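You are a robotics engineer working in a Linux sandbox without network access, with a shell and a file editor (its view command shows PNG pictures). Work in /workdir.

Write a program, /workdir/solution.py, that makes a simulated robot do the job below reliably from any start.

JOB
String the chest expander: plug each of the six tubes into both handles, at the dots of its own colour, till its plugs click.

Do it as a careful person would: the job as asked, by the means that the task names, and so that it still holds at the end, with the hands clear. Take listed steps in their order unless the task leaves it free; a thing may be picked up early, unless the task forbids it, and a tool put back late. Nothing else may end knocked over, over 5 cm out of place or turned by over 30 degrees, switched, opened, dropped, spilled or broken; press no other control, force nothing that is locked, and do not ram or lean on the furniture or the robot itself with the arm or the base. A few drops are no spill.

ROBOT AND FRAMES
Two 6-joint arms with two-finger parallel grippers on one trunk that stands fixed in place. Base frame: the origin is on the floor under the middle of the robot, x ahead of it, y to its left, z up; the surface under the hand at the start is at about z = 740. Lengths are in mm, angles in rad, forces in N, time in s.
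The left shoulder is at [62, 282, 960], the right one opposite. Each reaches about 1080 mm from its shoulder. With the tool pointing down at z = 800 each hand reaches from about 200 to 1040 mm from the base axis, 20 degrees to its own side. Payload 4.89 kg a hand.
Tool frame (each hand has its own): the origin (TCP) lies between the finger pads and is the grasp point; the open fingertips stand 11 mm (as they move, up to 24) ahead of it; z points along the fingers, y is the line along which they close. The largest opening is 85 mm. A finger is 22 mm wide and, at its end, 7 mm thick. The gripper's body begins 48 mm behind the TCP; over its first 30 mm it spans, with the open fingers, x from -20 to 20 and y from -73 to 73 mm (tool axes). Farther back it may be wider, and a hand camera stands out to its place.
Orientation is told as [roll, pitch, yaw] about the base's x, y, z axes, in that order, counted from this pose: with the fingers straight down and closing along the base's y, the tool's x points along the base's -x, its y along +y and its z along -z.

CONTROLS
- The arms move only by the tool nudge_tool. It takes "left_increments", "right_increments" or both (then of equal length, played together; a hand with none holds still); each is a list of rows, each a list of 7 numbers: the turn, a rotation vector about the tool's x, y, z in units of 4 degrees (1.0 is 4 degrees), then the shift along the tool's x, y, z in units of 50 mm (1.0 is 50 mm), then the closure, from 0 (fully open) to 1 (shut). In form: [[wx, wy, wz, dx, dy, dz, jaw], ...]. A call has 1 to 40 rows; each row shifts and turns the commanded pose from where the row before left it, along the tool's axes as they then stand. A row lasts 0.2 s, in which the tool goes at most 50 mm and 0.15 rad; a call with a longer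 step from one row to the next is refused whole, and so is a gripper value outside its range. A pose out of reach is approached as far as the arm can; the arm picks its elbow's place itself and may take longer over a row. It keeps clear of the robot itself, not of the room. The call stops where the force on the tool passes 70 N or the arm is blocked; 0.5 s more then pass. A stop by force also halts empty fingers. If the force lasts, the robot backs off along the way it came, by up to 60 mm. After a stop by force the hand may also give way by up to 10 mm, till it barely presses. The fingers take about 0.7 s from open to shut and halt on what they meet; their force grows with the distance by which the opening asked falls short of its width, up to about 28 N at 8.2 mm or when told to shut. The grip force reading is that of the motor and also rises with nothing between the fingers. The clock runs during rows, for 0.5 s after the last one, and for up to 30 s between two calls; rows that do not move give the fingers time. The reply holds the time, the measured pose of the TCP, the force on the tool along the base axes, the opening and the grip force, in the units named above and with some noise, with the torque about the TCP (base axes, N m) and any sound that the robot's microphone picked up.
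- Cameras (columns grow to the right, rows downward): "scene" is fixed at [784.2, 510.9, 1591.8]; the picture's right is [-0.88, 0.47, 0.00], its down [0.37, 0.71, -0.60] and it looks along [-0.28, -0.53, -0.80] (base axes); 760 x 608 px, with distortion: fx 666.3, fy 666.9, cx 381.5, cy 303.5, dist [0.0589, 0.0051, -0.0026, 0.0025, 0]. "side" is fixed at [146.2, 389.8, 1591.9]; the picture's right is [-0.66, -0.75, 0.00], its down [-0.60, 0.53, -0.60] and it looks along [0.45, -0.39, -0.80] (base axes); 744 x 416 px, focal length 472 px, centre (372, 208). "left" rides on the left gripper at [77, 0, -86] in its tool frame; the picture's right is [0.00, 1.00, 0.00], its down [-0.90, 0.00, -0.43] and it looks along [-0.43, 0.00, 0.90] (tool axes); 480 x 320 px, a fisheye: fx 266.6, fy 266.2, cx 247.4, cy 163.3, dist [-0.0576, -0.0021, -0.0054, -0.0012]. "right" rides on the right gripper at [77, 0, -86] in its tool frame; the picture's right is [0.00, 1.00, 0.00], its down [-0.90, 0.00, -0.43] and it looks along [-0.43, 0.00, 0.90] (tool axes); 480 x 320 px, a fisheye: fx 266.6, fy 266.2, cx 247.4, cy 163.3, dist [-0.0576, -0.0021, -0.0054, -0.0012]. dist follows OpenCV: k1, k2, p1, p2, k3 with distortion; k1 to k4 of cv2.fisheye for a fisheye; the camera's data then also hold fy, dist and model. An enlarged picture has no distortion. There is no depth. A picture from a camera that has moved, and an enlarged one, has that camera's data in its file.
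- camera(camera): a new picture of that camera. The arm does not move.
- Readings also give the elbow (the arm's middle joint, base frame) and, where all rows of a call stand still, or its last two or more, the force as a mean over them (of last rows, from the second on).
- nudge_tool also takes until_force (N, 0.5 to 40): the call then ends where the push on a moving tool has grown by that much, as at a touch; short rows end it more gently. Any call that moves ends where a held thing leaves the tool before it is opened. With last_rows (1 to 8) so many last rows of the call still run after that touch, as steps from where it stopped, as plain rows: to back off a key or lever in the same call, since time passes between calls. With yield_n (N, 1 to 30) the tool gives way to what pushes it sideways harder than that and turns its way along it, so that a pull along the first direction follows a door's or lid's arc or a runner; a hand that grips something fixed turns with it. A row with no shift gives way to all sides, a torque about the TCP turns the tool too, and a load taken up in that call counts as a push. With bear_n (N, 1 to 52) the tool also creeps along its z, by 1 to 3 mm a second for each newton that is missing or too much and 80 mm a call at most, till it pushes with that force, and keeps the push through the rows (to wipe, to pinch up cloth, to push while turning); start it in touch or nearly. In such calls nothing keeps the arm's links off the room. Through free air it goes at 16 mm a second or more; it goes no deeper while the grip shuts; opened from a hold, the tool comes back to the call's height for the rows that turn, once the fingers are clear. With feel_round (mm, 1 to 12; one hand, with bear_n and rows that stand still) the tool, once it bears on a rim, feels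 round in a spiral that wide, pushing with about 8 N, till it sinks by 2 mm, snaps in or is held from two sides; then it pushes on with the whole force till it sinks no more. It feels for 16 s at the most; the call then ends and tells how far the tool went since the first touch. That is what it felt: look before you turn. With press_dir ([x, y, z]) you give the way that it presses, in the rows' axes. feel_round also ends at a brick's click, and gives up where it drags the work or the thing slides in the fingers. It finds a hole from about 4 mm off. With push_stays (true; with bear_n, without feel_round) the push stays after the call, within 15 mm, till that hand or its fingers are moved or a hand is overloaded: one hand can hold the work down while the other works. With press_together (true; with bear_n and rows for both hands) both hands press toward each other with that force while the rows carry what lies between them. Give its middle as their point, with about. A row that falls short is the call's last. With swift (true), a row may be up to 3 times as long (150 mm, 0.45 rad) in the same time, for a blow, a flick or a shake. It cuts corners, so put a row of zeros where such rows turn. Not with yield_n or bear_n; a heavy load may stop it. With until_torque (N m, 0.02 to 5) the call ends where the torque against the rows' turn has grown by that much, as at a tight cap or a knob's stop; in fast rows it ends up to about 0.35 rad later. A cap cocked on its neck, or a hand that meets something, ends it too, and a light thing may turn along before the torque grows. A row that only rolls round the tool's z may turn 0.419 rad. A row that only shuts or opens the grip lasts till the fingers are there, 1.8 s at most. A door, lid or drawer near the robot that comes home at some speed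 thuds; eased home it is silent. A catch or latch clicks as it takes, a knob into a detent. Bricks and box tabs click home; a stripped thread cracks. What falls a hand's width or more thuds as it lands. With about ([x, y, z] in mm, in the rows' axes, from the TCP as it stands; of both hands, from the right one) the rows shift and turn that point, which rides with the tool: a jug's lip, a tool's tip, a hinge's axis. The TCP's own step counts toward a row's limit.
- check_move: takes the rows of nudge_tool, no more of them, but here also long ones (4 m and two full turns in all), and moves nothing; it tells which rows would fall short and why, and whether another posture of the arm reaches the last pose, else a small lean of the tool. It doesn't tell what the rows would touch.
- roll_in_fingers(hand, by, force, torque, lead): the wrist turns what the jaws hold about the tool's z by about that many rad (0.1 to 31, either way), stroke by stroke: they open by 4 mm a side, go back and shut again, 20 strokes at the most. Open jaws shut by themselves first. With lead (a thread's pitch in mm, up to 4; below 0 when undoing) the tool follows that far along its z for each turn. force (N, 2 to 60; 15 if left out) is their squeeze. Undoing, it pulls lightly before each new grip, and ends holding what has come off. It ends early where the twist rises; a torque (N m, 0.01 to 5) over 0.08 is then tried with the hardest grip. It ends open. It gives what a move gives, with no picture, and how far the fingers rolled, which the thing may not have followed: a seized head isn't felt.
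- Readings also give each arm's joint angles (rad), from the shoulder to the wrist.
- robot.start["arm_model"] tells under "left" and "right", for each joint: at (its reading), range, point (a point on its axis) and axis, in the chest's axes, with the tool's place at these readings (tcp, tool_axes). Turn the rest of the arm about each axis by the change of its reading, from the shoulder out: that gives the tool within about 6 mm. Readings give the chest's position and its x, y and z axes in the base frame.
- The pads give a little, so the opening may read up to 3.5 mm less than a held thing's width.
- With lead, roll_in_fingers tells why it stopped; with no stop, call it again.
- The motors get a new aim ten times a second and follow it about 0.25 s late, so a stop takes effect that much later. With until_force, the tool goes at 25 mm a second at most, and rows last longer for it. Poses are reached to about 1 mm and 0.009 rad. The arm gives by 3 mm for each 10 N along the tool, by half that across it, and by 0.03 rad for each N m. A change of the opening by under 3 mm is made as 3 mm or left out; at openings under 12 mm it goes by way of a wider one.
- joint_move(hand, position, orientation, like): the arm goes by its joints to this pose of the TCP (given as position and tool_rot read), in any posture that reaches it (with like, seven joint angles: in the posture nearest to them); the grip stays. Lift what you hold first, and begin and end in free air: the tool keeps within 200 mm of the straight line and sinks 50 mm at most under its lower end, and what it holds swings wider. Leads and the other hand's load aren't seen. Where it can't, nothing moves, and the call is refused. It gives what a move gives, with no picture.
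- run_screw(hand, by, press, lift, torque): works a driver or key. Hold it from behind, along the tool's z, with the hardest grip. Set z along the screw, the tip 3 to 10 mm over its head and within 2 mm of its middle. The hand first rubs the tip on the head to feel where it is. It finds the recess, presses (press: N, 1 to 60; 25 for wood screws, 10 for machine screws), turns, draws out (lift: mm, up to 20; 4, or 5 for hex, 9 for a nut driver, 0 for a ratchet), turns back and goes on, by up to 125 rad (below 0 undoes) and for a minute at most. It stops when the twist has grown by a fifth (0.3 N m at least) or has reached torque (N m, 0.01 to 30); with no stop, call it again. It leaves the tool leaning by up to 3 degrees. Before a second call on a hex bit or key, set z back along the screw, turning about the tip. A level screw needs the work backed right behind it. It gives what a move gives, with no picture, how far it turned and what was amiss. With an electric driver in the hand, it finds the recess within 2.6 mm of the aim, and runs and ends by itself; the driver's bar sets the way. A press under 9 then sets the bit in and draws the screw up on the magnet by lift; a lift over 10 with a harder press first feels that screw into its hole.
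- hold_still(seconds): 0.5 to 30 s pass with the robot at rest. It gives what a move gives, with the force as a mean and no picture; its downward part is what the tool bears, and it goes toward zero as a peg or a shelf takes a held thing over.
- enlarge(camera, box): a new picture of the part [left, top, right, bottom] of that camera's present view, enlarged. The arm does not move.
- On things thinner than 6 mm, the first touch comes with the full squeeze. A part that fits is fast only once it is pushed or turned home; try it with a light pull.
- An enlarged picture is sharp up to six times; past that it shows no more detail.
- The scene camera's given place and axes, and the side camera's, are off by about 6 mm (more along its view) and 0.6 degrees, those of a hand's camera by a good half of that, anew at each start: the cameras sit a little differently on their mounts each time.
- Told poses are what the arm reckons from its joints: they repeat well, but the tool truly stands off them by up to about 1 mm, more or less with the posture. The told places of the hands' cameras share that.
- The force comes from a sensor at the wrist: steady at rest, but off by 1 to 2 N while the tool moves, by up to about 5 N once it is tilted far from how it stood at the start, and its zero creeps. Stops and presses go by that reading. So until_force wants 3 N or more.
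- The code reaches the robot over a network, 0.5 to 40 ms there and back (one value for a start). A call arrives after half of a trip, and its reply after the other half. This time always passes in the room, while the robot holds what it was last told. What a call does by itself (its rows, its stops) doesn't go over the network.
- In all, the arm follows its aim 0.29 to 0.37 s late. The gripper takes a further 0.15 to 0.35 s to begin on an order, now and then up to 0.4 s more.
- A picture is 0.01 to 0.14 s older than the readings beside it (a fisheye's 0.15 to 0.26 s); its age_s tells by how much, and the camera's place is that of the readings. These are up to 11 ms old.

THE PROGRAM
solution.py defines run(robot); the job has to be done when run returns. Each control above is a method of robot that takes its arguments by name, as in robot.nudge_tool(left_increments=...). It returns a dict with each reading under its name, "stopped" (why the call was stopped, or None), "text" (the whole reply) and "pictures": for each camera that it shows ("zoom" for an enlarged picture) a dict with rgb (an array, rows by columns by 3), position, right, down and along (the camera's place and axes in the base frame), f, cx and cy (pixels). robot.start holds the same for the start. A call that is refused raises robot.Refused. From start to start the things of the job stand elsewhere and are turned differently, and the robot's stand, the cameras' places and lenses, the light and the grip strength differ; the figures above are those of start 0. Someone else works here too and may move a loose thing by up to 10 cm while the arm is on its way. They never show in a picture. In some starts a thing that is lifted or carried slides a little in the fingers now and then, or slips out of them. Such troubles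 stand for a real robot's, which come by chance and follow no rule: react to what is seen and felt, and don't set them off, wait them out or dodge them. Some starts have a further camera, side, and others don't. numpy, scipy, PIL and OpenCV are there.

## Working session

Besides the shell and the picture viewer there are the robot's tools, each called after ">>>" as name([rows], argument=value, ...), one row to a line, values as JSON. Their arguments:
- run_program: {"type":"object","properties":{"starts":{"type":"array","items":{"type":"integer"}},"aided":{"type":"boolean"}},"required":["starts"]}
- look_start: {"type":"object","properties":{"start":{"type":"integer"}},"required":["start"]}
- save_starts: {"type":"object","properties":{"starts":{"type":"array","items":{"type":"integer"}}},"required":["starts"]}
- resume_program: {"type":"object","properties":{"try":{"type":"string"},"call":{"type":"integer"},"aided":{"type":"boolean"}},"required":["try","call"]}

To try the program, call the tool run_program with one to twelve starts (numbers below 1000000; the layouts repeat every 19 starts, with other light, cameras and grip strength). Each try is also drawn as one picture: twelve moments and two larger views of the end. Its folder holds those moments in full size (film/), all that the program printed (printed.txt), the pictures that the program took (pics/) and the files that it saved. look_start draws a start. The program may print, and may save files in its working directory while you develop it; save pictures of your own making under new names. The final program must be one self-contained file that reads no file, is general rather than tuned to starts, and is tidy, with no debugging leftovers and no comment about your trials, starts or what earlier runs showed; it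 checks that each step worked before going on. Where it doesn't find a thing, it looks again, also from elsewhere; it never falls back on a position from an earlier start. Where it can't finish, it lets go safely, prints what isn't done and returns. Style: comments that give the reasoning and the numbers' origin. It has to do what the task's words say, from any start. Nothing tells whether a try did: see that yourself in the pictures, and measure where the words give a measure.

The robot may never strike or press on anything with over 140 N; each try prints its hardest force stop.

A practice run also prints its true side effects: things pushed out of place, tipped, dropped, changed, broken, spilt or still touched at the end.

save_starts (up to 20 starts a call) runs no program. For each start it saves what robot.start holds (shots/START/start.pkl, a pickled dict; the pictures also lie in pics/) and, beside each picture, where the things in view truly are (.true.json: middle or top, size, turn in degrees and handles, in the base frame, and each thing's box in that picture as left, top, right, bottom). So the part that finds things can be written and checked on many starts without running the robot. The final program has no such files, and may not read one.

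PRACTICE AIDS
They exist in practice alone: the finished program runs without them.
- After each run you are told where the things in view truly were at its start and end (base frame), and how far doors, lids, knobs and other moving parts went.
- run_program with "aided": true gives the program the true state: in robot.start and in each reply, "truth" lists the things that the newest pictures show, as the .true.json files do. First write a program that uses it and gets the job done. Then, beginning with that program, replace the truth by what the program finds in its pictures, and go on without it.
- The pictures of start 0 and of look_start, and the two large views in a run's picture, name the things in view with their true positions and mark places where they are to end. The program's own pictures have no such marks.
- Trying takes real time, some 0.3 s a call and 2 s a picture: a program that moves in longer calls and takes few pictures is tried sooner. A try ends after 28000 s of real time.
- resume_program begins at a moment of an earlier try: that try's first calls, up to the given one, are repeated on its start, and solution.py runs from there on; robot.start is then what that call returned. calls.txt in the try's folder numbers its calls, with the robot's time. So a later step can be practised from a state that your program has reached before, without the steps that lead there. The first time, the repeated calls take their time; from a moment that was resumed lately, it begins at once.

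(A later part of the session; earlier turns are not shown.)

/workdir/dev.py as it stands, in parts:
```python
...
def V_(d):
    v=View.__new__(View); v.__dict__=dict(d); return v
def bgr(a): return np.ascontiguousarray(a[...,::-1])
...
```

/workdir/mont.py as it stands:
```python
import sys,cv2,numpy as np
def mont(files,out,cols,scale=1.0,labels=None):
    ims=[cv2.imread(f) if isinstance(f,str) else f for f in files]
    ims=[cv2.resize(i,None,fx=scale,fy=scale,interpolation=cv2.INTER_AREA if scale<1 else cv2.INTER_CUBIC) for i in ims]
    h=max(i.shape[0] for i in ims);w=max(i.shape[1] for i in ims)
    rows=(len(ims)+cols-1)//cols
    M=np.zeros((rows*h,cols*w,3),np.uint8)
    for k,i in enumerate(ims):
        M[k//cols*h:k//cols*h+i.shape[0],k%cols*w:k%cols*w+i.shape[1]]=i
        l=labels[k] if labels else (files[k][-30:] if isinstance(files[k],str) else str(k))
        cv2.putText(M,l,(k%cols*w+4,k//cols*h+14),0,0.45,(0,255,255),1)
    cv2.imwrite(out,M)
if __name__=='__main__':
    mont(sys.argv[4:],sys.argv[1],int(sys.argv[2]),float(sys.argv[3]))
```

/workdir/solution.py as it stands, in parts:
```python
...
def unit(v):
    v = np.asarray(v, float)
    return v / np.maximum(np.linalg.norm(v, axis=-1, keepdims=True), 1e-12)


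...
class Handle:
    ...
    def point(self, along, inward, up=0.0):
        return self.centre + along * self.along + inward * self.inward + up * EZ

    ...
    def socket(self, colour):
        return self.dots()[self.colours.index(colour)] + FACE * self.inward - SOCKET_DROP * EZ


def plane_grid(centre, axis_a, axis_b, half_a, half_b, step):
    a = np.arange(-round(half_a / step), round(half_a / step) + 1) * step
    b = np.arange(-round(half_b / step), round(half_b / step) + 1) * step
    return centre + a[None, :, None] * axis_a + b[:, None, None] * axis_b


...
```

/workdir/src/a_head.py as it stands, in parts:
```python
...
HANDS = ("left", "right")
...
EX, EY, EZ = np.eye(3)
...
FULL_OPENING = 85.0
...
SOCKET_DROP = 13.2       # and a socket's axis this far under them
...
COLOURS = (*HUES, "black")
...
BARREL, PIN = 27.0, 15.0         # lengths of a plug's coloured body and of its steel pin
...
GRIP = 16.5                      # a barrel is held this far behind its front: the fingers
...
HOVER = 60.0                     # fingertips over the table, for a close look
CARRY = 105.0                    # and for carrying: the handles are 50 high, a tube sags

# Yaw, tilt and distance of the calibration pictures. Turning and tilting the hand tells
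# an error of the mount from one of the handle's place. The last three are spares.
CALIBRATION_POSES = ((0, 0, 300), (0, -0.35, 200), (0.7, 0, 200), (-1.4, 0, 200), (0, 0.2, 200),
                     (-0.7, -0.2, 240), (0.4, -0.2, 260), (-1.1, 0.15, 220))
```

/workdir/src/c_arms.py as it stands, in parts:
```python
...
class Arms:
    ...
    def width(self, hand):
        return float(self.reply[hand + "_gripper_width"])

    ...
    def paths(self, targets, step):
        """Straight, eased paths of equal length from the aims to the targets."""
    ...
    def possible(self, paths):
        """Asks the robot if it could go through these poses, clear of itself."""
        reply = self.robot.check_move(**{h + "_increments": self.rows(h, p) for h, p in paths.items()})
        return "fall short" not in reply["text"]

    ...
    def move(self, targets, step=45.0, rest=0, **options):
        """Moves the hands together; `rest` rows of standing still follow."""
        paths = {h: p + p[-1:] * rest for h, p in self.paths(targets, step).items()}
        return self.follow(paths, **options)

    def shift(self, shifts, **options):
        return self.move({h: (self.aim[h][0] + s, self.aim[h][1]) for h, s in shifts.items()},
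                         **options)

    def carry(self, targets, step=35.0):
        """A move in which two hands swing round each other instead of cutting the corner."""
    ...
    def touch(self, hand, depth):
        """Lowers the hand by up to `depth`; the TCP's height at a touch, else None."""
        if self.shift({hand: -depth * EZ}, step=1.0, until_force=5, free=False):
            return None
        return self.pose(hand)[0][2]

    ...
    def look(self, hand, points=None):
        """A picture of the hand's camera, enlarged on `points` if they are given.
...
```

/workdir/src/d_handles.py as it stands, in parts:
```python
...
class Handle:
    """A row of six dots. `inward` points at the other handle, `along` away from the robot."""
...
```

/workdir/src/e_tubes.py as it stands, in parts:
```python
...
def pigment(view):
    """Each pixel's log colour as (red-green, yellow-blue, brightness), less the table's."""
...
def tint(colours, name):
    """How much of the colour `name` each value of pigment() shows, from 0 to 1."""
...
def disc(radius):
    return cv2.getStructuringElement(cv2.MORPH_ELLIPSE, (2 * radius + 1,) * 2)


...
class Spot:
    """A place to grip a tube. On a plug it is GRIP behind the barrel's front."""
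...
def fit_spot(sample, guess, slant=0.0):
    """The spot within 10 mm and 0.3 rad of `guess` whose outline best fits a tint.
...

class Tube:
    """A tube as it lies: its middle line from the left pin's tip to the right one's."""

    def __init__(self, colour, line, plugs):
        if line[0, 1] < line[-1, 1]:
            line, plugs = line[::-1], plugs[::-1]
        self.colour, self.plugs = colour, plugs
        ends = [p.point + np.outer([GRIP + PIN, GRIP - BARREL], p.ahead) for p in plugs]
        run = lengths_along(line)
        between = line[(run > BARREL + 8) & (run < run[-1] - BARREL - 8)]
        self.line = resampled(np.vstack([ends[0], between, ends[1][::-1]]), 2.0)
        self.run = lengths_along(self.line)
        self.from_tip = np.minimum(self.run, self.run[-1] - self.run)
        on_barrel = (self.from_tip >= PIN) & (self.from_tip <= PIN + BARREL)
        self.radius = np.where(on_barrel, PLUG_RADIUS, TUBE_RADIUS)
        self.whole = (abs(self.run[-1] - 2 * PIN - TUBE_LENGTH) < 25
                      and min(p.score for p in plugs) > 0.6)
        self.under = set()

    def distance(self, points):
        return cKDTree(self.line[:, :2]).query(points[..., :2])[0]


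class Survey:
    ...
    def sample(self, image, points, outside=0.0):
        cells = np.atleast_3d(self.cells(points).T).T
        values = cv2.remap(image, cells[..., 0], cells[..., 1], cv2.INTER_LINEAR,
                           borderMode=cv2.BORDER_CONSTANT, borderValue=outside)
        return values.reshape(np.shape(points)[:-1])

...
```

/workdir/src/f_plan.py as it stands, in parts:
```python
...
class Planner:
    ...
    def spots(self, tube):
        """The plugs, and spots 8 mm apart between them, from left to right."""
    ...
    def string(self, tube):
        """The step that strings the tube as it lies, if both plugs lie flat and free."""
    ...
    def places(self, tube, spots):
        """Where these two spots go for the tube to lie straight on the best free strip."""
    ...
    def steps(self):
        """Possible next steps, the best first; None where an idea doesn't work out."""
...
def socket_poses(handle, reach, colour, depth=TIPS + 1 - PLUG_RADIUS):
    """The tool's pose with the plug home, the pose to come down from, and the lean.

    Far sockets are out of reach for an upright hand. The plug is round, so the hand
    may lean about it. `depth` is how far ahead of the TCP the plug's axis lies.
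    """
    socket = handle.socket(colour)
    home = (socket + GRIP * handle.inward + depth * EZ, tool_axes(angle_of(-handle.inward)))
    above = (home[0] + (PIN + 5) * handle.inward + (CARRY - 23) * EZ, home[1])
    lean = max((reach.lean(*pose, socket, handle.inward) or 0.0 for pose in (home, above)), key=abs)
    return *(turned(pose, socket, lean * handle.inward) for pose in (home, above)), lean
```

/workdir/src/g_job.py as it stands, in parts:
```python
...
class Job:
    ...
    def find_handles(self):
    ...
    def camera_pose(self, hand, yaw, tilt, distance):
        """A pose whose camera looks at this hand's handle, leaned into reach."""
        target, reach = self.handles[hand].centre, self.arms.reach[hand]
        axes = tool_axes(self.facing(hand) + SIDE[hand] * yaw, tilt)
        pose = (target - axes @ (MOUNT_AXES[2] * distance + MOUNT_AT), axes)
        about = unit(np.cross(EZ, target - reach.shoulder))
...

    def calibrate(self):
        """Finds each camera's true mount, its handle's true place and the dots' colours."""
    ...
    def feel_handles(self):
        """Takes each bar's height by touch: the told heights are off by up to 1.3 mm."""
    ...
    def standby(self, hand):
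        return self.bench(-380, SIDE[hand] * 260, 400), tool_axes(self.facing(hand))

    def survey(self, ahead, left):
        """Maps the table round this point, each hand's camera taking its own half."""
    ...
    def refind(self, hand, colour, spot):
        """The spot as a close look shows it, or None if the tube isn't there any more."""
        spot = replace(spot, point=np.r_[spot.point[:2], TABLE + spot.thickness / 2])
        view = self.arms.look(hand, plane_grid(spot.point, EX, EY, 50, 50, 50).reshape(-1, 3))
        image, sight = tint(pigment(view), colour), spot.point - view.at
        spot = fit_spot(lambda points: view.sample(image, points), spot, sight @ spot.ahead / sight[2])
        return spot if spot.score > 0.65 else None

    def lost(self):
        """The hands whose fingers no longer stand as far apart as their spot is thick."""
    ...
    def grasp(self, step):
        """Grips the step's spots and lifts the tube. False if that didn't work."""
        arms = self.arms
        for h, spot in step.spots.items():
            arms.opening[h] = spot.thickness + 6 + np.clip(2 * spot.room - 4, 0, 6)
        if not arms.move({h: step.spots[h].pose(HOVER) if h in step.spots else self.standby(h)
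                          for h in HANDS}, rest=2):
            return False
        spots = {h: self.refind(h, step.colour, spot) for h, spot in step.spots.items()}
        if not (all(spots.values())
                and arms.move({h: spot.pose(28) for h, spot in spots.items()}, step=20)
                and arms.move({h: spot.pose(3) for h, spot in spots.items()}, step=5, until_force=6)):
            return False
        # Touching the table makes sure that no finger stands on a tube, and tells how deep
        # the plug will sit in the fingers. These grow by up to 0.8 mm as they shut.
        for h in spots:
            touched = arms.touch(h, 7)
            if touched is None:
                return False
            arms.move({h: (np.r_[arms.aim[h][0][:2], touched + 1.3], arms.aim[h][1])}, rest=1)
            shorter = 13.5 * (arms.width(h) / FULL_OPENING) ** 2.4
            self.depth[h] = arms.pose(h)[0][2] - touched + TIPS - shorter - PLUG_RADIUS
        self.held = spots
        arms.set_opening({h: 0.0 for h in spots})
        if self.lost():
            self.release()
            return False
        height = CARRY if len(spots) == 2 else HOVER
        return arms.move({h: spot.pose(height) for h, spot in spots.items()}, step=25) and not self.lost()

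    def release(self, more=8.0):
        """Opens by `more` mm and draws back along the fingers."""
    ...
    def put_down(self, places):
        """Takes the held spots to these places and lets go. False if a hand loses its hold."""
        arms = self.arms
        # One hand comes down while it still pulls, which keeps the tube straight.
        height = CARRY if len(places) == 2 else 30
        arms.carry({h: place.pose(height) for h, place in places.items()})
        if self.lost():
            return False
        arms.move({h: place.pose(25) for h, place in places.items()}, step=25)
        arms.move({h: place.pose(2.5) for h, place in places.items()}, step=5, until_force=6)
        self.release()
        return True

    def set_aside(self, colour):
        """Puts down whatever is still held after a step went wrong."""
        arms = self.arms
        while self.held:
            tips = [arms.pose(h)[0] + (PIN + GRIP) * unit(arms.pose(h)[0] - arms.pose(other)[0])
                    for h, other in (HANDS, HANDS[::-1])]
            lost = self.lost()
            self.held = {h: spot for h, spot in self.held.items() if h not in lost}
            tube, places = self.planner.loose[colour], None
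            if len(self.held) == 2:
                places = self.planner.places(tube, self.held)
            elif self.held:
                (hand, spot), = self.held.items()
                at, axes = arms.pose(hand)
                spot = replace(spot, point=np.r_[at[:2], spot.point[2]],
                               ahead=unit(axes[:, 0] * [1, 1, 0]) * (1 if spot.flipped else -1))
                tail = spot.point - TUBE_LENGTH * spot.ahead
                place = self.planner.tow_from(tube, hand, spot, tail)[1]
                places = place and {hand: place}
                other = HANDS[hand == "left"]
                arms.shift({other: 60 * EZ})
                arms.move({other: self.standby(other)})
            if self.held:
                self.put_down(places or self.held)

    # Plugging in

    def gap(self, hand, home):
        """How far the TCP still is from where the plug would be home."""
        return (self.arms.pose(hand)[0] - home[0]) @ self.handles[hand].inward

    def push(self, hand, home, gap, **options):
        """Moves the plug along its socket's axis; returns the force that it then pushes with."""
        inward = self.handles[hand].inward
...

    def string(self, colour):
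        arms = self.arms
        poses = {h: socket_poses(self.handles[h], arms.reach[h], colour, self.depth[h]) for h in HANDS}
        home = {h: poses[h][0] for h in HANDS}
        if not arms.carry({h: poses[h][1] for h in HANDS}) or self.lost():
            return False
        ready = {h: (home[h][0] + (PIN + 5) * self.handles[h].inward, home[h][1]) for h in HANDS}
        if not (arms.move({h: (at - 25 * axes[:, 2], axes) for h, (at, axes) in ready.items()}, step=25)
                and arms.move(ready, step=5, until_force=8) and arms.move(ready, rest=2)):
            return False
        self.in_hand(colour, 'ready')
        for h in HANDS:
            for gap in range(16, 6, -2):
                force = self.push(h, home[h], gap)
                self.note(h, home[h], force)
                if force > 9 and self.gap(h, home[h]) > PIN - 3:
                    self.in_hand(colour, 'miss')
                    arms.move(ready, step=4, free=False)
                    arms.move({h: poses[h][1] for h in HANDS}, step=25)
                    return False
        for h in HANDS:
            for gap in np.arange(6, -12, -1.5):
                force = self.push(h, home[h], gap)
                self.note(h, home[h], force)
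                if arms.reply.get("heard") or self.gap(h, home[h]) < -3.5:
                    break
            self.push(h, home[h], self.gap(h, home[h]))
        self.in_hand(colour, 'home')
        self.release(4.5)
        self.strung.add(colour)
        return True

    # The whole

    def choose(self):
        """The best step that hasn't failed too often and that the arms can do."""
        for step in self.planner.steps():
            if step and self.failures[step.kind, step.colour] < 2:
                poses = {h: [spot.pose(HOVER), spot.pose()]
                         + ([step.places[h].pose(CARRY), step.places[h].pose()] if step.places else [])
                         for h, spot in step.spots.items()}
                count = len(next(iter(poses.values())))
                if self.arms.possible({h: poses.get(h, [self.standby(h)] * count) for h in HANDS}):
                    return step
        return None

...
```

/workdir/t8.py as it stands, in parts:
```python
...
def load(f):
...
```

View /workdir/v/a.png

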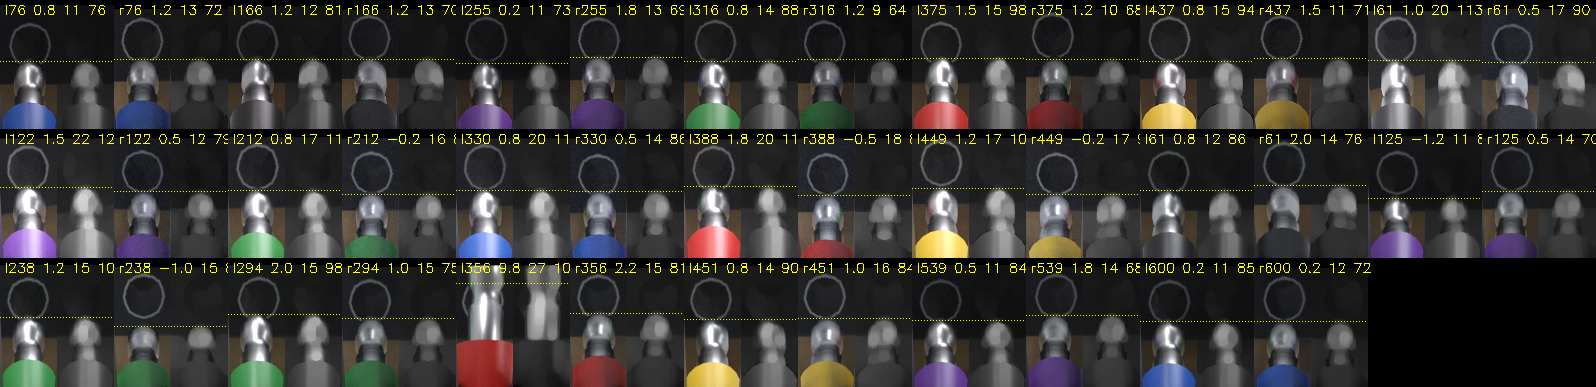

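```bash
cd /workdir && cp -r src src_010 && git init -q 2>/dev/null; mv src/g_job.py src/h_job.py && cat > src/g_plug.py <<'EOF'


# ---------------------------------------------------------------- plugging in

class Plug:
    """A plug in a hand's fingers, on its way into its socket.

    Its gap is how far it still is from home. The pin meets the bar at a gap of 13.5,
    rubs in the hole with 3 to 9 N, and snaps in with 12 to 25 N over the last 4 mm.
    """

    def __init__(self, arms, hand, handle, colour, depth):
        self.arms, self.hand, self.inward, self.depth = arms, hand, handle.inward, depth
        self.home, self.above, _ = socket_poses(handle, arms.reach[hand], colour, depth)
        self.offset = np.zeros(3)    # from the socket's axis, in the tool's axes
        self.zero = np.zeros(3)      # the force's reading in free air

    def pose(self, gap, up=0.0):
        at, axes = self.home
        return at + gap * self.inward + axes @ (self.offset - up * EZ), axes

    def gap(self, pose=None):
        return ((pose or self.arms.pose(self.hand))[0] - self.home[0]) @ self.inward

    def push(self, step):
        """Aims `step` mm farther in, and returns the force that the hand then pushes with."""
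        arms = self.arms
        arms.move({self.hand: self.pose(self.gap(arms.aim[self.hand]) - step)}, step=2.0, free=False)
        force = arms.force(self.hand) - self.zero
        # A side load jams the pin, so the hand gives way to it: by half of what the arm
        # itself gives (0.15 and 0.3 mm a newton), past the reading's scatter of 1.5 N.
        side = self.home[1].T @ force
        self.offset += np.sign(side) * np.maximum(np.abs(side) - 1.5, 0) * [0, 0.075, 0.15]
        return force @ self.inward

    def rise(self):
        """How far over its place the pin's tip is seen: a plug can pitch between the pads.

        The camera looks down on the tip at 46 degrees, so a mm of rise shows as a mm
        of length. Behind it is the black bar; the socket's bright rim is under 2 mm wide.
        """
        at, axes = self.arms.pose(self.hand)
        tip = at + axes @ [-GRIP - PIN - 1, 0, self.depth]    # its round head shows 1 mm longer
        view = self.arms.look(self.hand, plane_grid(tip, axes[:, 1], axes[:, 0], 15, 15, 15).reshape(-1, 3))
        grey = view.sample(view.rgb.min(2).astype(np.float32),
                           plane_grid(tip, axes[:, 1], axes[:, 0], 5, 9, 0.25))
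        profile = np.log(cv2.morphologyEx(grey, cv2.MORPH_OPEN, disc(4))[:, 12:-12].mean(1) + 5)
        return 9 - 0.25 * np.argmax(profile > profile.min() + 0.5)

    def enter(self):
        """Gets the pin half way into its hole, which takes it from 2.3 mm off."""
        self.zero = self.arms.force(self.hand)
        rise = self.rise()
        if abs(rise) > 6:
            return False
        # Part of what looks like a rise may be the plug's place along the fingers.
        for aside, down in ((0, 0), (0, -2.5), (0, 2.5), (2, 0), (-2, 0), (0, -5), (0, 5)):
            self.offset = np.array([0, aside, down + 0.6 * rise])
            self.arms.move({self.hand: self.pose(PIN + 2)}, step=2.0, rest=1)
            for _ in range(9):
                force = self.push(2.0)
                if force > (9 if self.gap() > PIN - 3.5 else 16):
                    break
                if self.gap() < 8.5:
                    return True
            self.back_out()
        return False

    def press(self, nearest):
        """Pushes till the snap is heard, or the gap is down to `nearest`, or it takes 45 N."""
        for _ in range(30):
            force = self.push(1.5)
            if self.arms.reply.get("heard") == "snap":
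                self.push(-force / 3)     # the arm gives 1 mm for 3 N: this takes the load off
                return True
            if force > 45 or self.gap() < nearest:
                break
        return False

    def snap(self):
        """Pushes the plug home; from behind, if the fingers slide along its barrel."""
        # At a gap of -5.5 the fingers would meet the bar.
        return self.press(-3.5)

    def back_out(self):
        aim = self.arms.aim[self.hand]
        way = max(READY - self.gap(aim), 0) * self.inward
        self.arms.move({self.hand: (aim[0] + way, aim[1])}, step=3.0, free=False)
EOF
python - <<'EOF'
import re
p='/workdir/src/h_job.py'; s=open(p).read()
a=s.index('    # Plugging in'); b=s.index('    # The whole')
s=s[:a]+'''    def string(self, colour):
        """Takes the held tube to its sockets. True once both plugs have snapped in."""
        arms = self.arms
        plugs = {h: Plug(arms, h, self.handles[h], colour, self.depth[h]) for h in HANDS}
        above = {h: plug.above for h, plug in plugs.items()}
        if not arms.carry(above) or self.lost():
            return False
        # Both pins are in their holes before either is pushed home, so that a plug which
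        # sits badly in the fingers shows while the tube can still be taken away.
        done = (arms.move({h: plug.pose(READY, 25) for h, plug in plugs.items()}, step=25)
                and arms.move({h: plug.pose(READY) for h, plug in plugs.items()}, step=5, until_force=8)
                and arms.move({h: plug.pose(READY) for h, plug in plugs.items()}, rest=2)
                and all(plug.enter() for plug in plugs.values()) and not self.lost()
                and all(plug.snap() for plug in plugs.values()))
        if done:
            # The next plug leaves 3 mm for each finger to open.
            self.release(4.5)
            self.strung.add(colour)
        else:
            for plug in plugs.values():
                plug.back_out()
            arms.insist(above)
        return done

'''+s[b:]
s=s.replace("touched = arms.touch(h, 7)","touched = arms.touch(h, 10)")
s=s.replace('''            tips = [arms.pose(h)[0] + (PIN + GRIP) * unit(arms.pose(h)[0] - arms.pose(other)[0])
                    for h, other in (HANDS, HANDS[::-1])]
''','')
s=s.replace("height = CARRY if len(places) == 2 else 30","height = CARRY if len(places) == 2 else 42")
a=s.index('    def choose(self):')
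s=s[:a]+'''    def choose(self, patience):
        """The best step that the arms can do and that has failed less than `patience` times."""
        for step in self.planner.steps():
            if step and self.failures[step.kind, step.colour] < patience:
                poses = {h: [spot.pose(HOVER), spot.pose()]
                         + ([step.places[h].pose(CARRY), step.places[h].pose()] if step.places else [])
                         for h, spot in step.spots.items()}
                count = len(next(iter(poses.values())))
                if self.arms.possible({h: poses.get(h, [self.standby(h)] * count) for h in HANDS}):
                    return step
        return None

    def next_step(self):
        """Looks at the table, from elsewhere too if nothing is found to do."""
        for place in SURVEY_PLACES:
            self.survey(*place)
            step = self.choose(2) or self.choose(4)
            if step:
                return step
        return None

    def attempt(self, step):
        done = self.grasp(step) and (self.put_down(step.places) if step.places
                                     else self.string(step.colour))
        if done:
            for kind in ("string", "park", "tow"):
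                self.failures[kind, step.colour] = 0
        else:
            self.failures[step.kind, step.colour] += 1
            self.set_aside(step.colour)
            self.arms.insist({h: (self.arms.aim[h][0] + 60 * EZ, self.arms.aim[h][1]) for h in step.spots})
        return done

    def work(self):
        # A tube needs three steps at most; the rest is for mishaps.
        for _ in range(45):
            step = len(self.strung) < len(COLOURS) and self.next_step()
            if not step:
                break
            self.attempt(step)

    def unseated(self):
        """The colours of which a last look doesn't show both plugs at their sockets."""
        self.arms.opening = {h: FULL_OPENING for h in HANDS}
        self.arms.move({h: self.camera_pose(h, 0, -0.2, 260) for h in HANDS}, rest=2)
        missing = set()
        for h, handle in self.handles.items():
            view = self.arms.look(h, [handle.point(a, b) for a in (-115, 115) for b in (-40, 130)])
            colours = pigment(view)
            for colour in COLOURS:
                home = Spot(handle.socket(colour) + GRIP * handle.inward, -handle.inward, True)
                spot = spot_in_view(view, tint(colours, colour), home)
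                if spot.score < 0.5 or math.dist(spot.point, home.point) > 3:
                    missing.add(colour)
        return missing


def run(robot):
    job = Job(robot)
    if not (job.find_handles() and job.calibrate()):
        print("Not done: the handles' dots weren't found, so no tube is strung.")
        return
    job.feel_handles()
    job.work()
    left = job.unseated() | set(COLOURS) - job.strung
    print("Not done: " + ", ".join(sorted(left)) + "." if left else "All six tubes are strung.")
'''
s=s.replace('''        image, sight = tint(pigment(view), colour), spot.point - view.at
        spot = fit_spot(lambda points: view.sample(image, points), spot, sight @ spot.ahead / sight[2])
''','''        spot = spot_in_view(view, tint(pigment(view), colour), spot)
''')
open(p,'w').write(s)
p='/workdir/src/e_tubes.py'; s=open(p).read()
s=s.replace('''class Tube:
''','''def spot_in_view(view, image, guess):
    """fit_spot for a tint that is shaped like the view's picture."""
    sight = guess.point - view.at
    return fit_spot(lambda points: view.sample(image, points), guess, sight @ guess.ahead / sight[2])


class Tube:
''')
open(p,'w').write(s)
p='/workdir/src/c_arms.py'; s=open(p).read()
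s=s.replace('''    def shift(self, shifts''','''    def insist(self, targets):
        """A retreat, taken up again if something that slips from a hand stops it."""
        return any(self.move(targets, step=25) for _ in range(3))

    def shift(self, shifts''')
open(p,'w').write(s)
p='/workdir/src/a_head.py'; s=open(p).read()
s=s.replace('''CARRY = 105.0                    # and for carrying: the handles are 50 high, a tube sags
''','''CARRY = 105.0                    # and for carrying: the handles are 50 high, a tube sags
READY = PIN + 5                  # a plug comes down this far from home, its pin 5 mm off the bar

# The middles of surveys, ahead and left of the handles' middle: the usual one, then spares.
SURVEY_PLACES = ((-190, 20), (-130, -110), (-130, 140), (-260, 0))
''')
open(p,'w').write(s)
p='/workdir/src/f_plan.py'; s=open(p).read()
s=s.replace("(PIN + 5) * handle.inward","READY * handle.inward")
open(p,'w').write(s)
EOF
cat > dbg.py <<'EOF'

import pickle
LOG=dict(hand=[],push=[],surveys=[],refind=[],final=[],steps=[])
CUR={}
def _wrap(cls,name):
    def deco(fn):
        orig=getattr(cls,name)
        setattr(cls,name,lambda *a,**k: fn(orig,*a,**k))
    return deco
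def _p(*a): print(*a,end=' ')
def _small(v):
    d=dict(v.__dict__); d['rgb']=cv2.imencode('.jpg',d['rgb'],[cv2.IMWRITE_JPEG_QUALITY,98,cv2.IMWRITE_JPEG_SAMPLING_FACTOR,cv2.IMWRITE_JPEG_SAMPLING_FACTOR_444])[1]; return d
@_wrap(Arms,'look')
def _(o,self,h,points=None):
    v=o(self,h,points); CUR['view']=v; CUR.setdefault('views',[]).append(v); del CUR['views'][:-2]; return v
@_wrap(Plug,'rise')
def _(o,self):
    r=o(self); a=self.arms
    LOG['hand'].append(dict(colour=CUR['colour'],tag='ready',hand=self.hand,view=_small(CUR['view']),depth=self.depth,rise=r,width=a.width(self.hand),t=a.reply['t']))
    if abs(r)>2: _p(f'[rise {self.hand[0]} {r}]')
    return r
@_wrap(Plug,'push')
def _(o,self,step):
    f=o(self,step); a=self.arms
    LOG['push'].append((len(LOG['steps']),self.hand,self.gap(),f,self.home[1].T@(a.force(self.hand)-self.zero),a.reply.get('heard'),a.reply['stopped'],a.reply[self.hand+'_grip_force'],self.offset.copy()))
    CUR['peak']=max(CUR.get('peak',0),f); CUR['grip']=a.reply[self.hand+'_grip_force']
    return f
@_wrap(Plug,'back_out')
def _(o,self):
    _p(f'[back {self.hand[0]} {self.gap():.1f}]'); o(self)
@_wrap(Job,'refind')
def _(o,self,h,c,spot):
    r=o(self,h,c,spot); LOG['refind'].append((h,c,spot.__dict__,r and r.__dict__,_small(CUR['view'])))
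    if r is None: _p(f'[refind {h[0]}]')
    return r
@_wrap(Job,'attempt')
def _(o,self,step):
    CUR['colour']=step.colour; t=self.arms.reply['t']
    done=o(self,step)
    LOG['steps'].append((step.kind,step.colour,t,done,{h:s.__dict__ for h,s in step.spots.items()},step.places and {h:s.__dict__ for h,s in step.places.items()},len(LOG['surveys'])-1))
    _p(f"{step.kind[0]}:{step.colour[:3]}"+('' if done else f"FAIL({t:.0f})"))
    return done
@_wrap(Arms,'follow')
def _(o,self,paths,free=True,**k):
    r=o(self,paths,free,**k)
    if not r and (paths and max(len(p) for p in paths.values())>0) and not (k.get('until_force')==5): _p(f"[stop {self.reply['t']} {str(self.reply['stopped'])[:28]}]")
    if self.reply.get('heard') not in (None,'snap'): _p(f"[{self.reply['heard']}]")
    return r
@_wrap(Survey,'__init__')
def _(o,self,views,centre,along,handles):
    LOG['surveys'].append(([_small(v) for v in views],centre,along,{h:x.__dict__ for h,x in handles.items()})); o(self,views,centre,along,handles)
@_wrap(Job,'unseated')
def _(o,self):
    r=o(self); LOG['final']=([_small(v) for v in CUR['views']],{h:x.__dict__ for h,x in self.handles.items()})
    _p(f"| peak {CUR.get('peak',0):.0f} grip {CUR.get('grip',0):.0f} t {self.arms.reply['t']:.0f}")
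    return r
_run=run
def run(robot):
    try: _run(robot)
    finally: pickle.dump(LOG,open('log.pkl','wb'))
EOF
sed -i "s|    v=View.__new__(View); v.__dict__=dict(d); return v|    v=View.__new__(View); v.__dict__=dict(d)\n    if v.rgb.ndim<3: v.rgb=cv2.imdecode(v.rgb,1)\n    return v|" dev.py
cat > build.sh <<'EOF'
cd /workdir; cat src/[a-z]_*.py $1 > solution.py; python -m pyflakes solution.py 2>/dev/null | grep -v "redefinition"; python -c "import solution" && wc -l solution.py
EOF
sh build.sh dbg.py; rm -rf .git
```

```text
1342 solution.py
```

>>> run_program(starts=[2,3,4,5,6,7,8,9])

```text
start 2: the program ran to its end; ended at 458 s after 409 calls; force stops 0; side effects: none; picture: runs/011_start2/film.png
truly, at the start (base frame, mm): yellow tube middle [756.0, 64.0, 745.0]; yellow plug middle [701.0, 231.0, 747.0], turned 15.0 degrees; yellow plug middle [814.0, -103.0, 747.0], turned -162.0 degrees; red tube middle [475.0, 22.0, 745.0]; red plug middle [452.0, 197.0, 747.0], turned -173.0 degrees; red plug middle [498.0, -153.0, 747.0], turned 7.0 degrees; green tube middle [761.0, -15.0, 745.0]; green plug middle [709.0, 153.0, 747.0], turned 17.0 degrees; green plug middle [813.0, -184.0, 747.0], turned -164.0 degrees; blue tube middle [563.0, 12.0, 745.0]; blue plug middle [584.0, 187.0, 747.0], turned 174.0 degrees; blue plug middle [542.0, -163.0, 747.0], turned -8.0 degrees; purple tube middle [730.0, -131.0, 747.0]; purple plug middle [756.0, 43.0, 753.0], turned -7.0 degrees; purple plug middle [703.0, -306.0, 747.0], turned 172.0 degrees; black tube middle [624.0, -103.0, 745.0]
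truly, at the end (base frame, mm): yellow tube middle [789.0, -70.0, 758.0]; yellow plug middle [790.0, 104.0, 770.0], turned 88.0 degrees; yellow plug middle [789.0, -244.0, 770.0], turned 14.0 degrees; red tube middle [822.0, -70.0, 756.0]; red plug middle [819.0, 103.0, 770.0], turned 161.0 degrees; red plug middle [818.0, -243.0, 770.0], turned 3.0 degrees; green tube middle [842.0, -70.0, 760.0]; green plug middle [848.0, 104.0, 770.0], turned 42.0 degrees; green plug middle [848.0, -244.0, 770.0], turned 127.0 degrees; blue tube middle [885.0, -70.0, 758.0]; blue plug middle [877.0, 103.0, 770.0], turned 120.0 degrees; blue plug middle [877.0, -244.0, 770.0], turned 87.0 degrees; purple tube middle [907.0, -70.0, 756.0]; purple plug middle [906.0, 104.0, 770.0], turned 6.0 degrees; purple plug middle [905.0, -244.0, 770.0], turned 6.0 degrees; black tube middle [935.0, -70.0, 757.0]
s:bla s:blu p:pur s:pur p:yel s:gre s:red s:yel | peak 23 grip 44 t 457 Not done: black, blue, yellow.

start 3: the program ran to its end; ended at 433 s after 380 calls; force stops 0; side effects: none; picture: runs/011_start3/film.png
truly, at the start (base frame, mm): yellow tube middle [725.0, 15.0, 745.0]; yellow plug middle [665.0, 182.0, 747.0], turned 21.0 degrees; yellow plug middle [779.0, -153.0, 747.0], turned -164.0 degrees; red tube middle [492.0, -3.0, 745.0]; red plug middle [462.0, 170.0, 747.0], turned 5.0 degrees; red plug middle [547.0, -170.0, 747.0], turned -156.0 degrees; green tube middle [730.0, -37.0, 749.0]; green plug middle [742.0, 139.0, 747.0], turned -175.0 degrees; green plug middle [735.0, -213.0, 747.0], turned 3.0 degrees; blue tube middle [608.0, -82.0, 745.0]; blue plug middle [664.0, 82.0, 747.0], turned -30.0 degrees; blue plug middle [602.0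, -255.0, 747.0], turned -173.0 degrees; purple tube middle [630.0, -127.0, 747.0]; purple plug middle [528.0, 16.0, 747.0], turned -147.0 degrees; purple plug middle [747.0, -259.0, 747.0], turned 43.0 degrees; black tube middle [511.0, 29.0, 749.0]
truly, at the end (base frame, mm): yellow tube middle [786.0, -69.0, 756.0]; yellow plug middle [790.0, 104.0, 770.0], turned 37.0 degrees; yellow plug middle [789.0, -243.0, 770.0], turned 140.0 degrees; red tube middle [823.0, -70.0, 757.0]; red plug middle [819.0, 103.0, 770.0], turned 2.0 degrees; red plug middle [818.0, -244.0, 770.0], turned 173.0 degrees; green tube middle [841.0, -70.0, 760.0]; green plug middle [848.0, 103.0, 770.0], turned 10.0 degrees; green plug middle [848.0, -244.0, 770.0], turned 170.0 degrees; blue tube middle [882.0, -70.0, 757.0]; blue plug middle [877.0, 103.0, 770.0], turned 3.0 degrees; blue plug middle [876.0, -244.0, 770.0], turned 179.0 degrees; purple tube middle [903.0, -70.0, 757.0]; purple plug middle [906.0, 104.0, 770.0], turned -179.0 degrees; purple plug middle [906.0, -244.0, 770.0], turned -1.0 degrees; black tube middle [940.0, -71.0, 760.0]
s:bla s:pur s:blu p:gre s:gre s:yel s:red | peak 21 grip 25 t 433 Not done: black.

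start 4: the program ran to its end; ended at 470 s after 425 calls; force stops 0; side effects: none; picture: runs/011_start4/film.png
truly, at the start (base frame, mm): yellow tube middle [641.0, -91.0, 745.0]; yellow plug middle [591.0, 78.0, 747.0], turned 15.0 degrees; yellow plug middle [700.0, -257.0, 747.0], turned -158.0 degrees; red tube middle [407.0, -125.0, 748.0]; red plug middle [464.0, 42.0, 747.0], turned 171.0 degrees; red plug middle [358.0, -294.0, 747.0], turned -15.0 degrees; green tube middle [632.0, -146.0, 751.0]; green plug middle [628.0, 30.0, 747.0], turned 2.0 degrees; green plug middle [641.0, -322.0, 747.0], turned -175.0 degrees; blue tube middle [419.0, -16.0, 745.0]; blue plug middle [413.0, 161.0, 747.0], turned -180.0 degrees; blue plug middle [423.0, -192.0, 747.0], turned 0.0 degrees; purple tube middle [634.0, -199.0, 748.0]; purple plug middle [720.0, -46.0, 747.0], turned 148.0 degrees; purple plug middle [577.0, -365.0, 747.0], turned -15.0 degrees; black tube middle [534.0, -125.0, 745.0]
truly, at the end (base frame, mm): yellow tube middle [688.0, -170.0, 756.0]; yellow plug middle [690.0, 3.0, 770.0], turned 6.0 degrees; yellow plug middle [689.0, -344.0, 770.0], turned 173.0 degrees; red tube middle [721.0, -169.0, 758.0]; red plug middle [719.0, 5.0, 770.0], turned 179.0 degrees; red plug middle [719.0, -343.0, 770.0], turned -2.0 degrees; green tube middle [752.0, -170.0, 761.0]; green plug middle [747.0, 5.0, 770.0], turned -2.0 degrees; green plug middle [748.0, -344.0, 770.0], turned -178.0 degrees; blue tube middle [784.0, -169.0, 759.0]; blue plug middle [776.0, 4.0, 770.0], turned 167.0 degrees; blue plug middle [777.0, -343.0, 770.0], turned 9.0 degrees; purple tube middle [807.0, -170.0, 757.0]; purple plug middle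 [806.0, 4.0, 770.0], turned -180.0 degrees; purple plug middle [806.0, -344.0, 770.0], turned 0.0 degrees; black tube middle [833.0, -169.0, 757.0]
s:bla p:red s:blu t:gre s:pur p:gre s:yel s:gre s:red | peak 21 grip 38 t 470 Not done: black, blue, red, yellow.

start 5: the program ran to its end; ended at 432 s after 391 calls; force stops 0; side effects: none; picture: runs/011_start5/film.png
truly, at the start (base frame, mm): yellow tube middle [622.0, -74.0, 745.0]; yellow plug middle [624.0, 103.0, 747.0], turned -174.0 degrees; yellow plug middle [620.0, -251.0, 747.0], turned -2.0 degrees; red tube middle [460.0, -38.0, 745.0]; red plug middle [506.0, 132.0, 747.0], turned 165.0 degrees; red plug middle [415.0, -209.0, 747.0], turned -15.0 degrees; green tube middle [724.0, -2.0, 745.0]; green plug middle [699.0, 173.0, 747.0], turned -35.0 degrees; green plug middle [749.0, -176.0, 747.0], turned 8.0 degrees; blue tube middle [553.0, -111.0, 745.0]; blue plug middle [552.0, 66.0, 747.0], turned -179.0 degrees; blue plug middle [554.0, -287.0, 747.0], turned -1.0 degrees; purple tube middle [712.0, -173.0, 748.0]; purple plug middle [767.0, -6.0, 747.0], turned -178.0 degrees; purple plug middle [668.0, -344.0, 747.0], turned -11.0 degrees; black tube middle [592.0, -142.0, 745.0]
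truly, at the end (base frame, mm): yellow tube middle [735.0, -120.0, 756.0]; yellow plug middle [739.0, 53.0, 770.0], turned 72.0 degrees; yellow plug middle [739.0, -293.0, 770.0], turned 71.0 degrees; red tube middle [773.0, -120.0, 757.0]; red plug middle [769.0, 54.0, 770.0], turned 170.0 degrees; red plug middle [769.0, -294.0, 770.0], turned 19.0 degrees; green tube middle [796.0, -120.0, 758.0]; green plug middle [797.0, 54.0, 770.0], turned 67.0 degrees; green plug middle [798.0, -294.0, 770.0], turned 141.0 degrees; blue tube middle [835.0, -120.0, 759.0]; blue plug middle [827.0, 54.0, 770.0], turned 135.0 degrees; blue plug middle [827.0, -294.0, 770.0], turned 26.0 degrees; purple tube middle [856.0, -120.0, 756.0]; purple plug middle [856.0, 54.0, 770.0], turned 180.0 degrees; purple plug middle [856.0, -294.0, 770.0], turned 3.0 degrees; black tube middle [883.0, -120.0, 757.0]
s:bla [rise l -2.5] s:pur s:blu t:gre s:gre s:red s:yel | peak 38 grip 37 t 432 Not done: black, blue, green.

start 6: the program ran to its end; ended at 505 s after 452 calls; force stops 0; side effects: none; picture: runs/011_start6/film.png
truly, at the start (base frame, mm): yellow tube middle [657.0, 55.0, 745.0]; yellow plug middle [660.0, 232.0, 747.0], turned -174.0 degrees; yellow plug middle [655.0, -121.0, 747.0], turned -3.0 degrees; red tube middle [570.0, -120.0, 745.0]; red plug middle [567.0, 57.0, 747.0], turned -179.0 degrees; red plug middle [575.0, -296.0, 747.0], turned 1.0 degrees; green tube middle [747.0, -24.0, 748.0]; green plug middle [734.0, 152.0, 747.0], turned 1.0 degrees; green plug middle [762.0, -200.0, 747.0], turned -174.0 degrees; blue tube middle [536.0, 39.0, 745.0]; blue plug middle [523.0, 215.0, 747.0], turned -175.0 degrees; blue plug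 middle [550.0, -137.0, 747.0], turned 4.0 degrees; purple tube middle [718.0, -89.0, 748.0]; purple plug middle [706.0, 87.0, 747.0], turned 179.0 degrees; purple plug middle [752.0, -261.0, 747.0], turned -6.0 degrees; black tube middle [735.0, -181.0, 745.0]
truly, at the end (base frame, mm): yellow tube middle [787.0, -70.0, 756.0]; yellow plug middle [789.0, 104.0, 770.0], turned 107.0 degrees; yellow plug middle [790.0, -243.0, 770.0], turned 49.0 degrees; red tube middle [823.0, -70.0, 757.0]; red plug middle [819.0, 104.0, 770.0], turned 146.0 degrees; red plug middle [819.0, -244.0, 770.0], turned 18.0 degrees; green tube middle [848.0, -70.0, 758.0]; green plug middle [848.0, 105.0, 770.0], turned 10.0 degrees; green plug middle [848.0, -244.0, 770.0], turned 170.0 degrees; blue tube middle [875.0, -70.0, 757.0]; blue plug middle [876.0, 104.0, 770.0], turned 69.0 degrees; blue plug middle [877.0, -244.0, 770.0], turned 107.0 degrees; purple tube middle [905.0, -69.0, 757.0]; purple plug middle [905.0, 105.0, 770.0], turned 12.0 degrees; purple plug middle [906.0, -243.0, 770.0], turned -178.0 degrees; black tube middle [934.0, -70.0, 757.0]
p:gre s:gre p:blu s:blu t:pur s:red t:pur s:bla s:pur s:yel | peak 24 grip 28 t 505 Not done: black, blue.

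start 7: the program ran to its end; ended at 548 s after 450 calls; force stops 0; side effects: none; picture: runs/011_start7/film.png
truly, at the start (base frame, mm): yellow tube middle [796.0, 58.0, 745.0]; yellow plug middle [657.0, 164.0, 747.0], turned -132.0 degrees; yellow plug middle [955.0, -13.0, 747.0], turned 74.0 degrees; red tube middle [555.0, -134.0, 745.0]; red plug middle [585.0, 40.0, 747.0], turned 170.0 degrees; red plug middle [526.0, -308.0, 747.0], turned -10.0 degrees; green tube middle [776.0, 7.0, 749.0]; green plug middle [761.0, 182.0, 747.0], turned -163.0 degrees; green plug middle [798.0, -168.0, 747.0], turned 8.0 degrees; blue tube middle [605.0, -23.0, 745.0]; blue plug middle [606.0, 153.0, 747.0], turned -179.0 degrees; blue plug middle [605.0, -200.0, 747.0], turned -1.0 degrees; purple tube middle [692.0, -84.0, 745.0]; purple plug middle [706.0, 92.0, 747.0], turned 176.0 degrees; purple plug middle [678.0, -260.0, 747.0], turned -6.0 degrees; black tube middle [620.0, -137.0, 745.0]
truly, at the end (base frame, mm): yellow tube middle [789.0, -70.0, 758.0]; yellow plug middle [790.0, 105.0, 770.0], turned -178.0 degrees; yellow plug middle [790.0, -244.0, 770.0], turned 23.0 degrees; red tube middle [821.0, -70.0, 756.0]; red plug middle [819.0, 104.0, 770.0], turned 162.0 degrees; red plug middle [819.0, -244.0, 770.0], turned 22.0 degrees; green tube middle [846.0, -69.0, 756.0]; green plug middle [847.0, 105.0, 770.0], turned 14.0 degrees; green plug middle [848.0, -243.0, 770.0], turned 165.0 degrees; blue tube middle [872.0, -70.0, 756.0]; blue plug middle [876.0, 104.0, 770.0], turned 165.0 degrees; blue plug middle [877.0, -243.0, 770.0], turned 47.0 degrees; purple tube middle [902.0, -70.0, 756.0]; purple plug middle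 [906.0, 103.0, 770.0], turned 30.0 degrees; purple plug middle [906.0, -243.0, 770.0], turned 12.0 degrees; black tube middle [933.0, -69.0, 757.0]
t:gre p:gre p:yel s:gre s:red s:yel p:bla s:bla [rise r 3.25] s:pur s:blu | peak 24 grip 34 t 548 Not done: black, yellow.

start 8: the program ran to its end; ended at 435 s after 396 calls; force stops 0; side effects: none; picture: runs/011_start8/film.png
truly, at the start (base frame, mm): yellow tube middle [592.0, -18.0, 745.0]; yellow plug middle [560.0, 155.0, 747.0], turned -166.0 degrees; yellow plug middle [624.0, -192.0, 747.0], turned 9.0 degrees; red tube middle [476.0, -69.0, 745.0]; red plug middle [441.0, 104.0, 747.0], turned -168.0 degrees; red plug middle [511.0, -242.0, 747.0], turned 11.0 degrees; green tube middle [725.0, -79.0, 745.0]; green plug middle [689.0, 94.0, 747.0], turned 8.0 degrees; green plug middle [766.0, -250.0, 747.0], turned -169.0 degrees; blue tube middle [679.0, 25.0, 745.0]; blue plug middle [630.0, 195.0, 747.0], turned -164.0 degrees; blue plug middle [732.0, -143.0, 747.0], turned 18.0 degrees; purple tube middle [649.0, -168.0, 745.0]; purple plug middle [637.0, 8.0, 747.0], turned -180.0 degrees; purple plug middle [669.0, -344.0, 747.0], turned 6.0 degrees; black tube middle [694.0, -200.0, 753.0]
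truly, at the end (base frame, mm): yellow tube middle [737.0, -120.0, 756.0]; yellow plug middle [739.0, 54.0, 770.0], turned 122.0 degrees; yellow plug middle [740.0, -293.0, 770.0], turned -23.0 degrees; red tube middle [771.0, -120.0, 758.0]; red plug middle [769.0, 54.0, 770.0], turned 142.0 degrees; red plug middle [769.0, -294.0, 770.0], turned 9.0 degrees; green tube middle [802.0, -119.0, 756.0]; green plug middle [798.0, 54.0, 770.0], turned 9.0 degrees; green plug middle [798.0, -293.0, 770.0], turned 169.0 degrees; blue tube middle [827.0, -120.0, 757.0]; blue plug middle [827.0, 54.0, 770.0], turned 100.0 degrees; blue plug middle [827.0, -294.0, 770.0], turned 102.0 degrees; purple tube middle [856.0, -119.0, 757.0]; purple plug middle [856.0, 55.0, 770.0], turned 37.0 degrees; purple plug middle [856.0, -294.0, 770.0], turned 158.0 degrees; black tube middle [891.0, -119.0, 762.0]
s:bla s:pur p:gre s:blu s:gre s:red s:yel | peak 29 grip 33 t 435 Not done: black, blue, purple, yellow.

start 9: the program ran to its end; ended at 463 s after 391 calls; force stops 0; side effects: none; picture: runs/011_start9/film.png
truly, at the start (base frame, mm): yellow tube middle [624.0, 32.0, 749.0]; yellow plug middle [566.0, 198.0, 747.0], turned -165.0 degrees; yellow plug middle [705.0, -124.0, 747.0], turned 17.0 degrees; red tube middle [493.0, -4.0, 745.0]; red plug middle [460.0, 169.0, 747.0], turned -169.0 degrees; red plug middle [526.0, -177.0, 747.0], turned 11.0 degrees; green tube middle [772.0, 41.0, 745.0]; green plug middle [715.0, 208.0, 747.0], turned -162.0 degrees; green plug middle [832.0, -125.0, 747.0], turned 19.0 degrees; blue tube middle [587.0, -41.0, 745.0]; blue plug middle [567.0, 135.0, 747.0], turned -172.0 degrees; blue plug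 middle [605.0, -216.0, 747.0], turned 6.0 degrees; purple tube middle [782.0, -142.0, 750.0]; purple plug middle [854.0, 19.0, 747.0], turned -24.0 degrees; purple plug middle [709.0, -302.0, 747.0], turned 158.0 degrees; black tube middle [643.0, -126.0, 745.0]
truly, at the end (base frame, mm): yellow tube middle [786.0, -70.0, 758.0]; yellow plug middle [790.0, 104.0, 770.0], turned 179.0 degrees; yellow plug middle [790.0, -244.0, 770.0], turned -4.0 degrees; red tube middle [820.0, -71.0, 757.0]; red plug middle [818.0, 103.0, 770.0], turned 171.0 degrees; red plug middle [819.0, -244.0, 770.0], turned 12.0 degrees; green tube middle [844.0, -70.0, 756.0]; green plug middle [847.0, 103.0, 770.0], turned 86.0 degrees; green plug middle [848.0, -244.0, 770.0], turned 115.0 degrees; blue tube middle [876.0, -71.0, 757.0]; blue plug middle [876.0, 103.0, 770.0], turned 136.0 degrees; blue plug middle [877.0, -244.0, 770.0], turned -29.0 degrees; purple tube middle [912.0, -70.0, 760.0]; purple plug middle [906.0, 104.0, 770.0], turned 0.0 degrees; purple plug middle [906.0, -244.0, 770.0], turned 180.0 degrees; black tube middle [933.0, -70.0, 758.0]
p:pur s:gre s:red s:yel s:bla s:pur s:blu | peak 34 grip 27 t 463 Not done: black, blue.
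```

```bash
cd /workdir && cat > t18.py <<'EOF'
from dev import *
ims=[];lab=[]
for run_ in sys.argv[1:]:
    L=pickle.load(open(f'runs/{run_}/log.pkl','rb'))
    views,H=L['final']
    for d,h in zip(views,HANDS):
        view=V_(d); handle=Handle.__new__(Handle); handle.__dict__=H[h]
        colours=pigment(view); out=[]
        for colour in COLOURS:
            home = Spot(handle.socket(colour) + GRIP * handle.inward, -handle.inward, True)
            spot = spot_in_view(view, tint(colours, colour), home)
            e=spot.point-home.point
            out.append(f'{colour[:3]} {spot.score:.2f} {e@handle.inward:4.1f} {e@handle.along:4.1f}')
        print(run_[4:],h[0],' | '.join(out))
        g=plane_grid(handle.point(0,40,-SOCKET_DROP),handle.along,handle.inward,100,55,.4)
        if len(ims)<6: ims.append(bgr(view.sample(view.rgb,g))); lab.append(run_+h)
mont(ims,'v/a.png',3,1,lab)
EOF
python t18.py 011_start{2,4,8,3}
```

```text
start2 l yel 0.84 -3.0 -0.1 | red 0.90 -2.5 -0.0 | gre 0.94 -2.0  0.5 | blu 0.88 -3.0  0.6 | pur 0.93 -2.0  0.5 | bla 0.43 -6.2 -7.9
start2 r yel 0.84 -3.0 -1.1 | red 0.92 -2.5 -0.5 | gre 0.97 -2.5  0.5 | blu 0.94 -3.5 -0.0 | pur 0.96 -2.0  0.0 | bla 0.59 -5.5  0.5
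start4 l yel 0.81 -3.0 -0.6 | red 0.85 -3.5 -0.1 | gre 0.93 -3.0  0.1 | blu 0.86 -3.5  0.1 | pur 0.89 -2.5  0.6 | bla 0.49 12.2 -5.6
start4 r yel 0.85 -2.0 -0.5 | red 0.93 -1.5 -0.0 | gre 0.98 -1.5  0.5 | blu 0.95 -1.5  0.0 | pur 0.97 -1.5  0.0 | bla 0.66 -4.5  0.5
start8 l yel 0.83 -2.5 -0.6 | red 0.89 -3.0  0.4 | gre 0.94 -2.5 -0.0 | blu 0.86 -3.0  0.6 | pur 0.91 -3.0  0.6 | bla 0.42 -6.4 -8.9
start8 r yel 0.84 -1.9 -1.1 | red 0.92 -2.5 -0.6 | gre 0.98 -1.5  0.5 | blu 0.92 -3.5  0.1 | pur 0.95 -2.5  0.1 | bla 0.60 -5.0 -0.0
start3 l yel 0.84 -2.5 -0.6 | red 0.90 -2.0 -0.0 | gre 0.94 -1.5  0.0 | blu 0.85 -2.5  0.6 | pur 0.91 -2.0  0.5 | bla 0.44 11.2 -3.3
start3 r yel 0.83 -1.5 -1.0 | red 0.92 -2.0 -0.5 | gre 0.97 -2.5  0.0 | blu 0.93 -3.0  0.1 | pur 0.95 -1.5  0.5 | bla 0.60 -4.5  0.0
```

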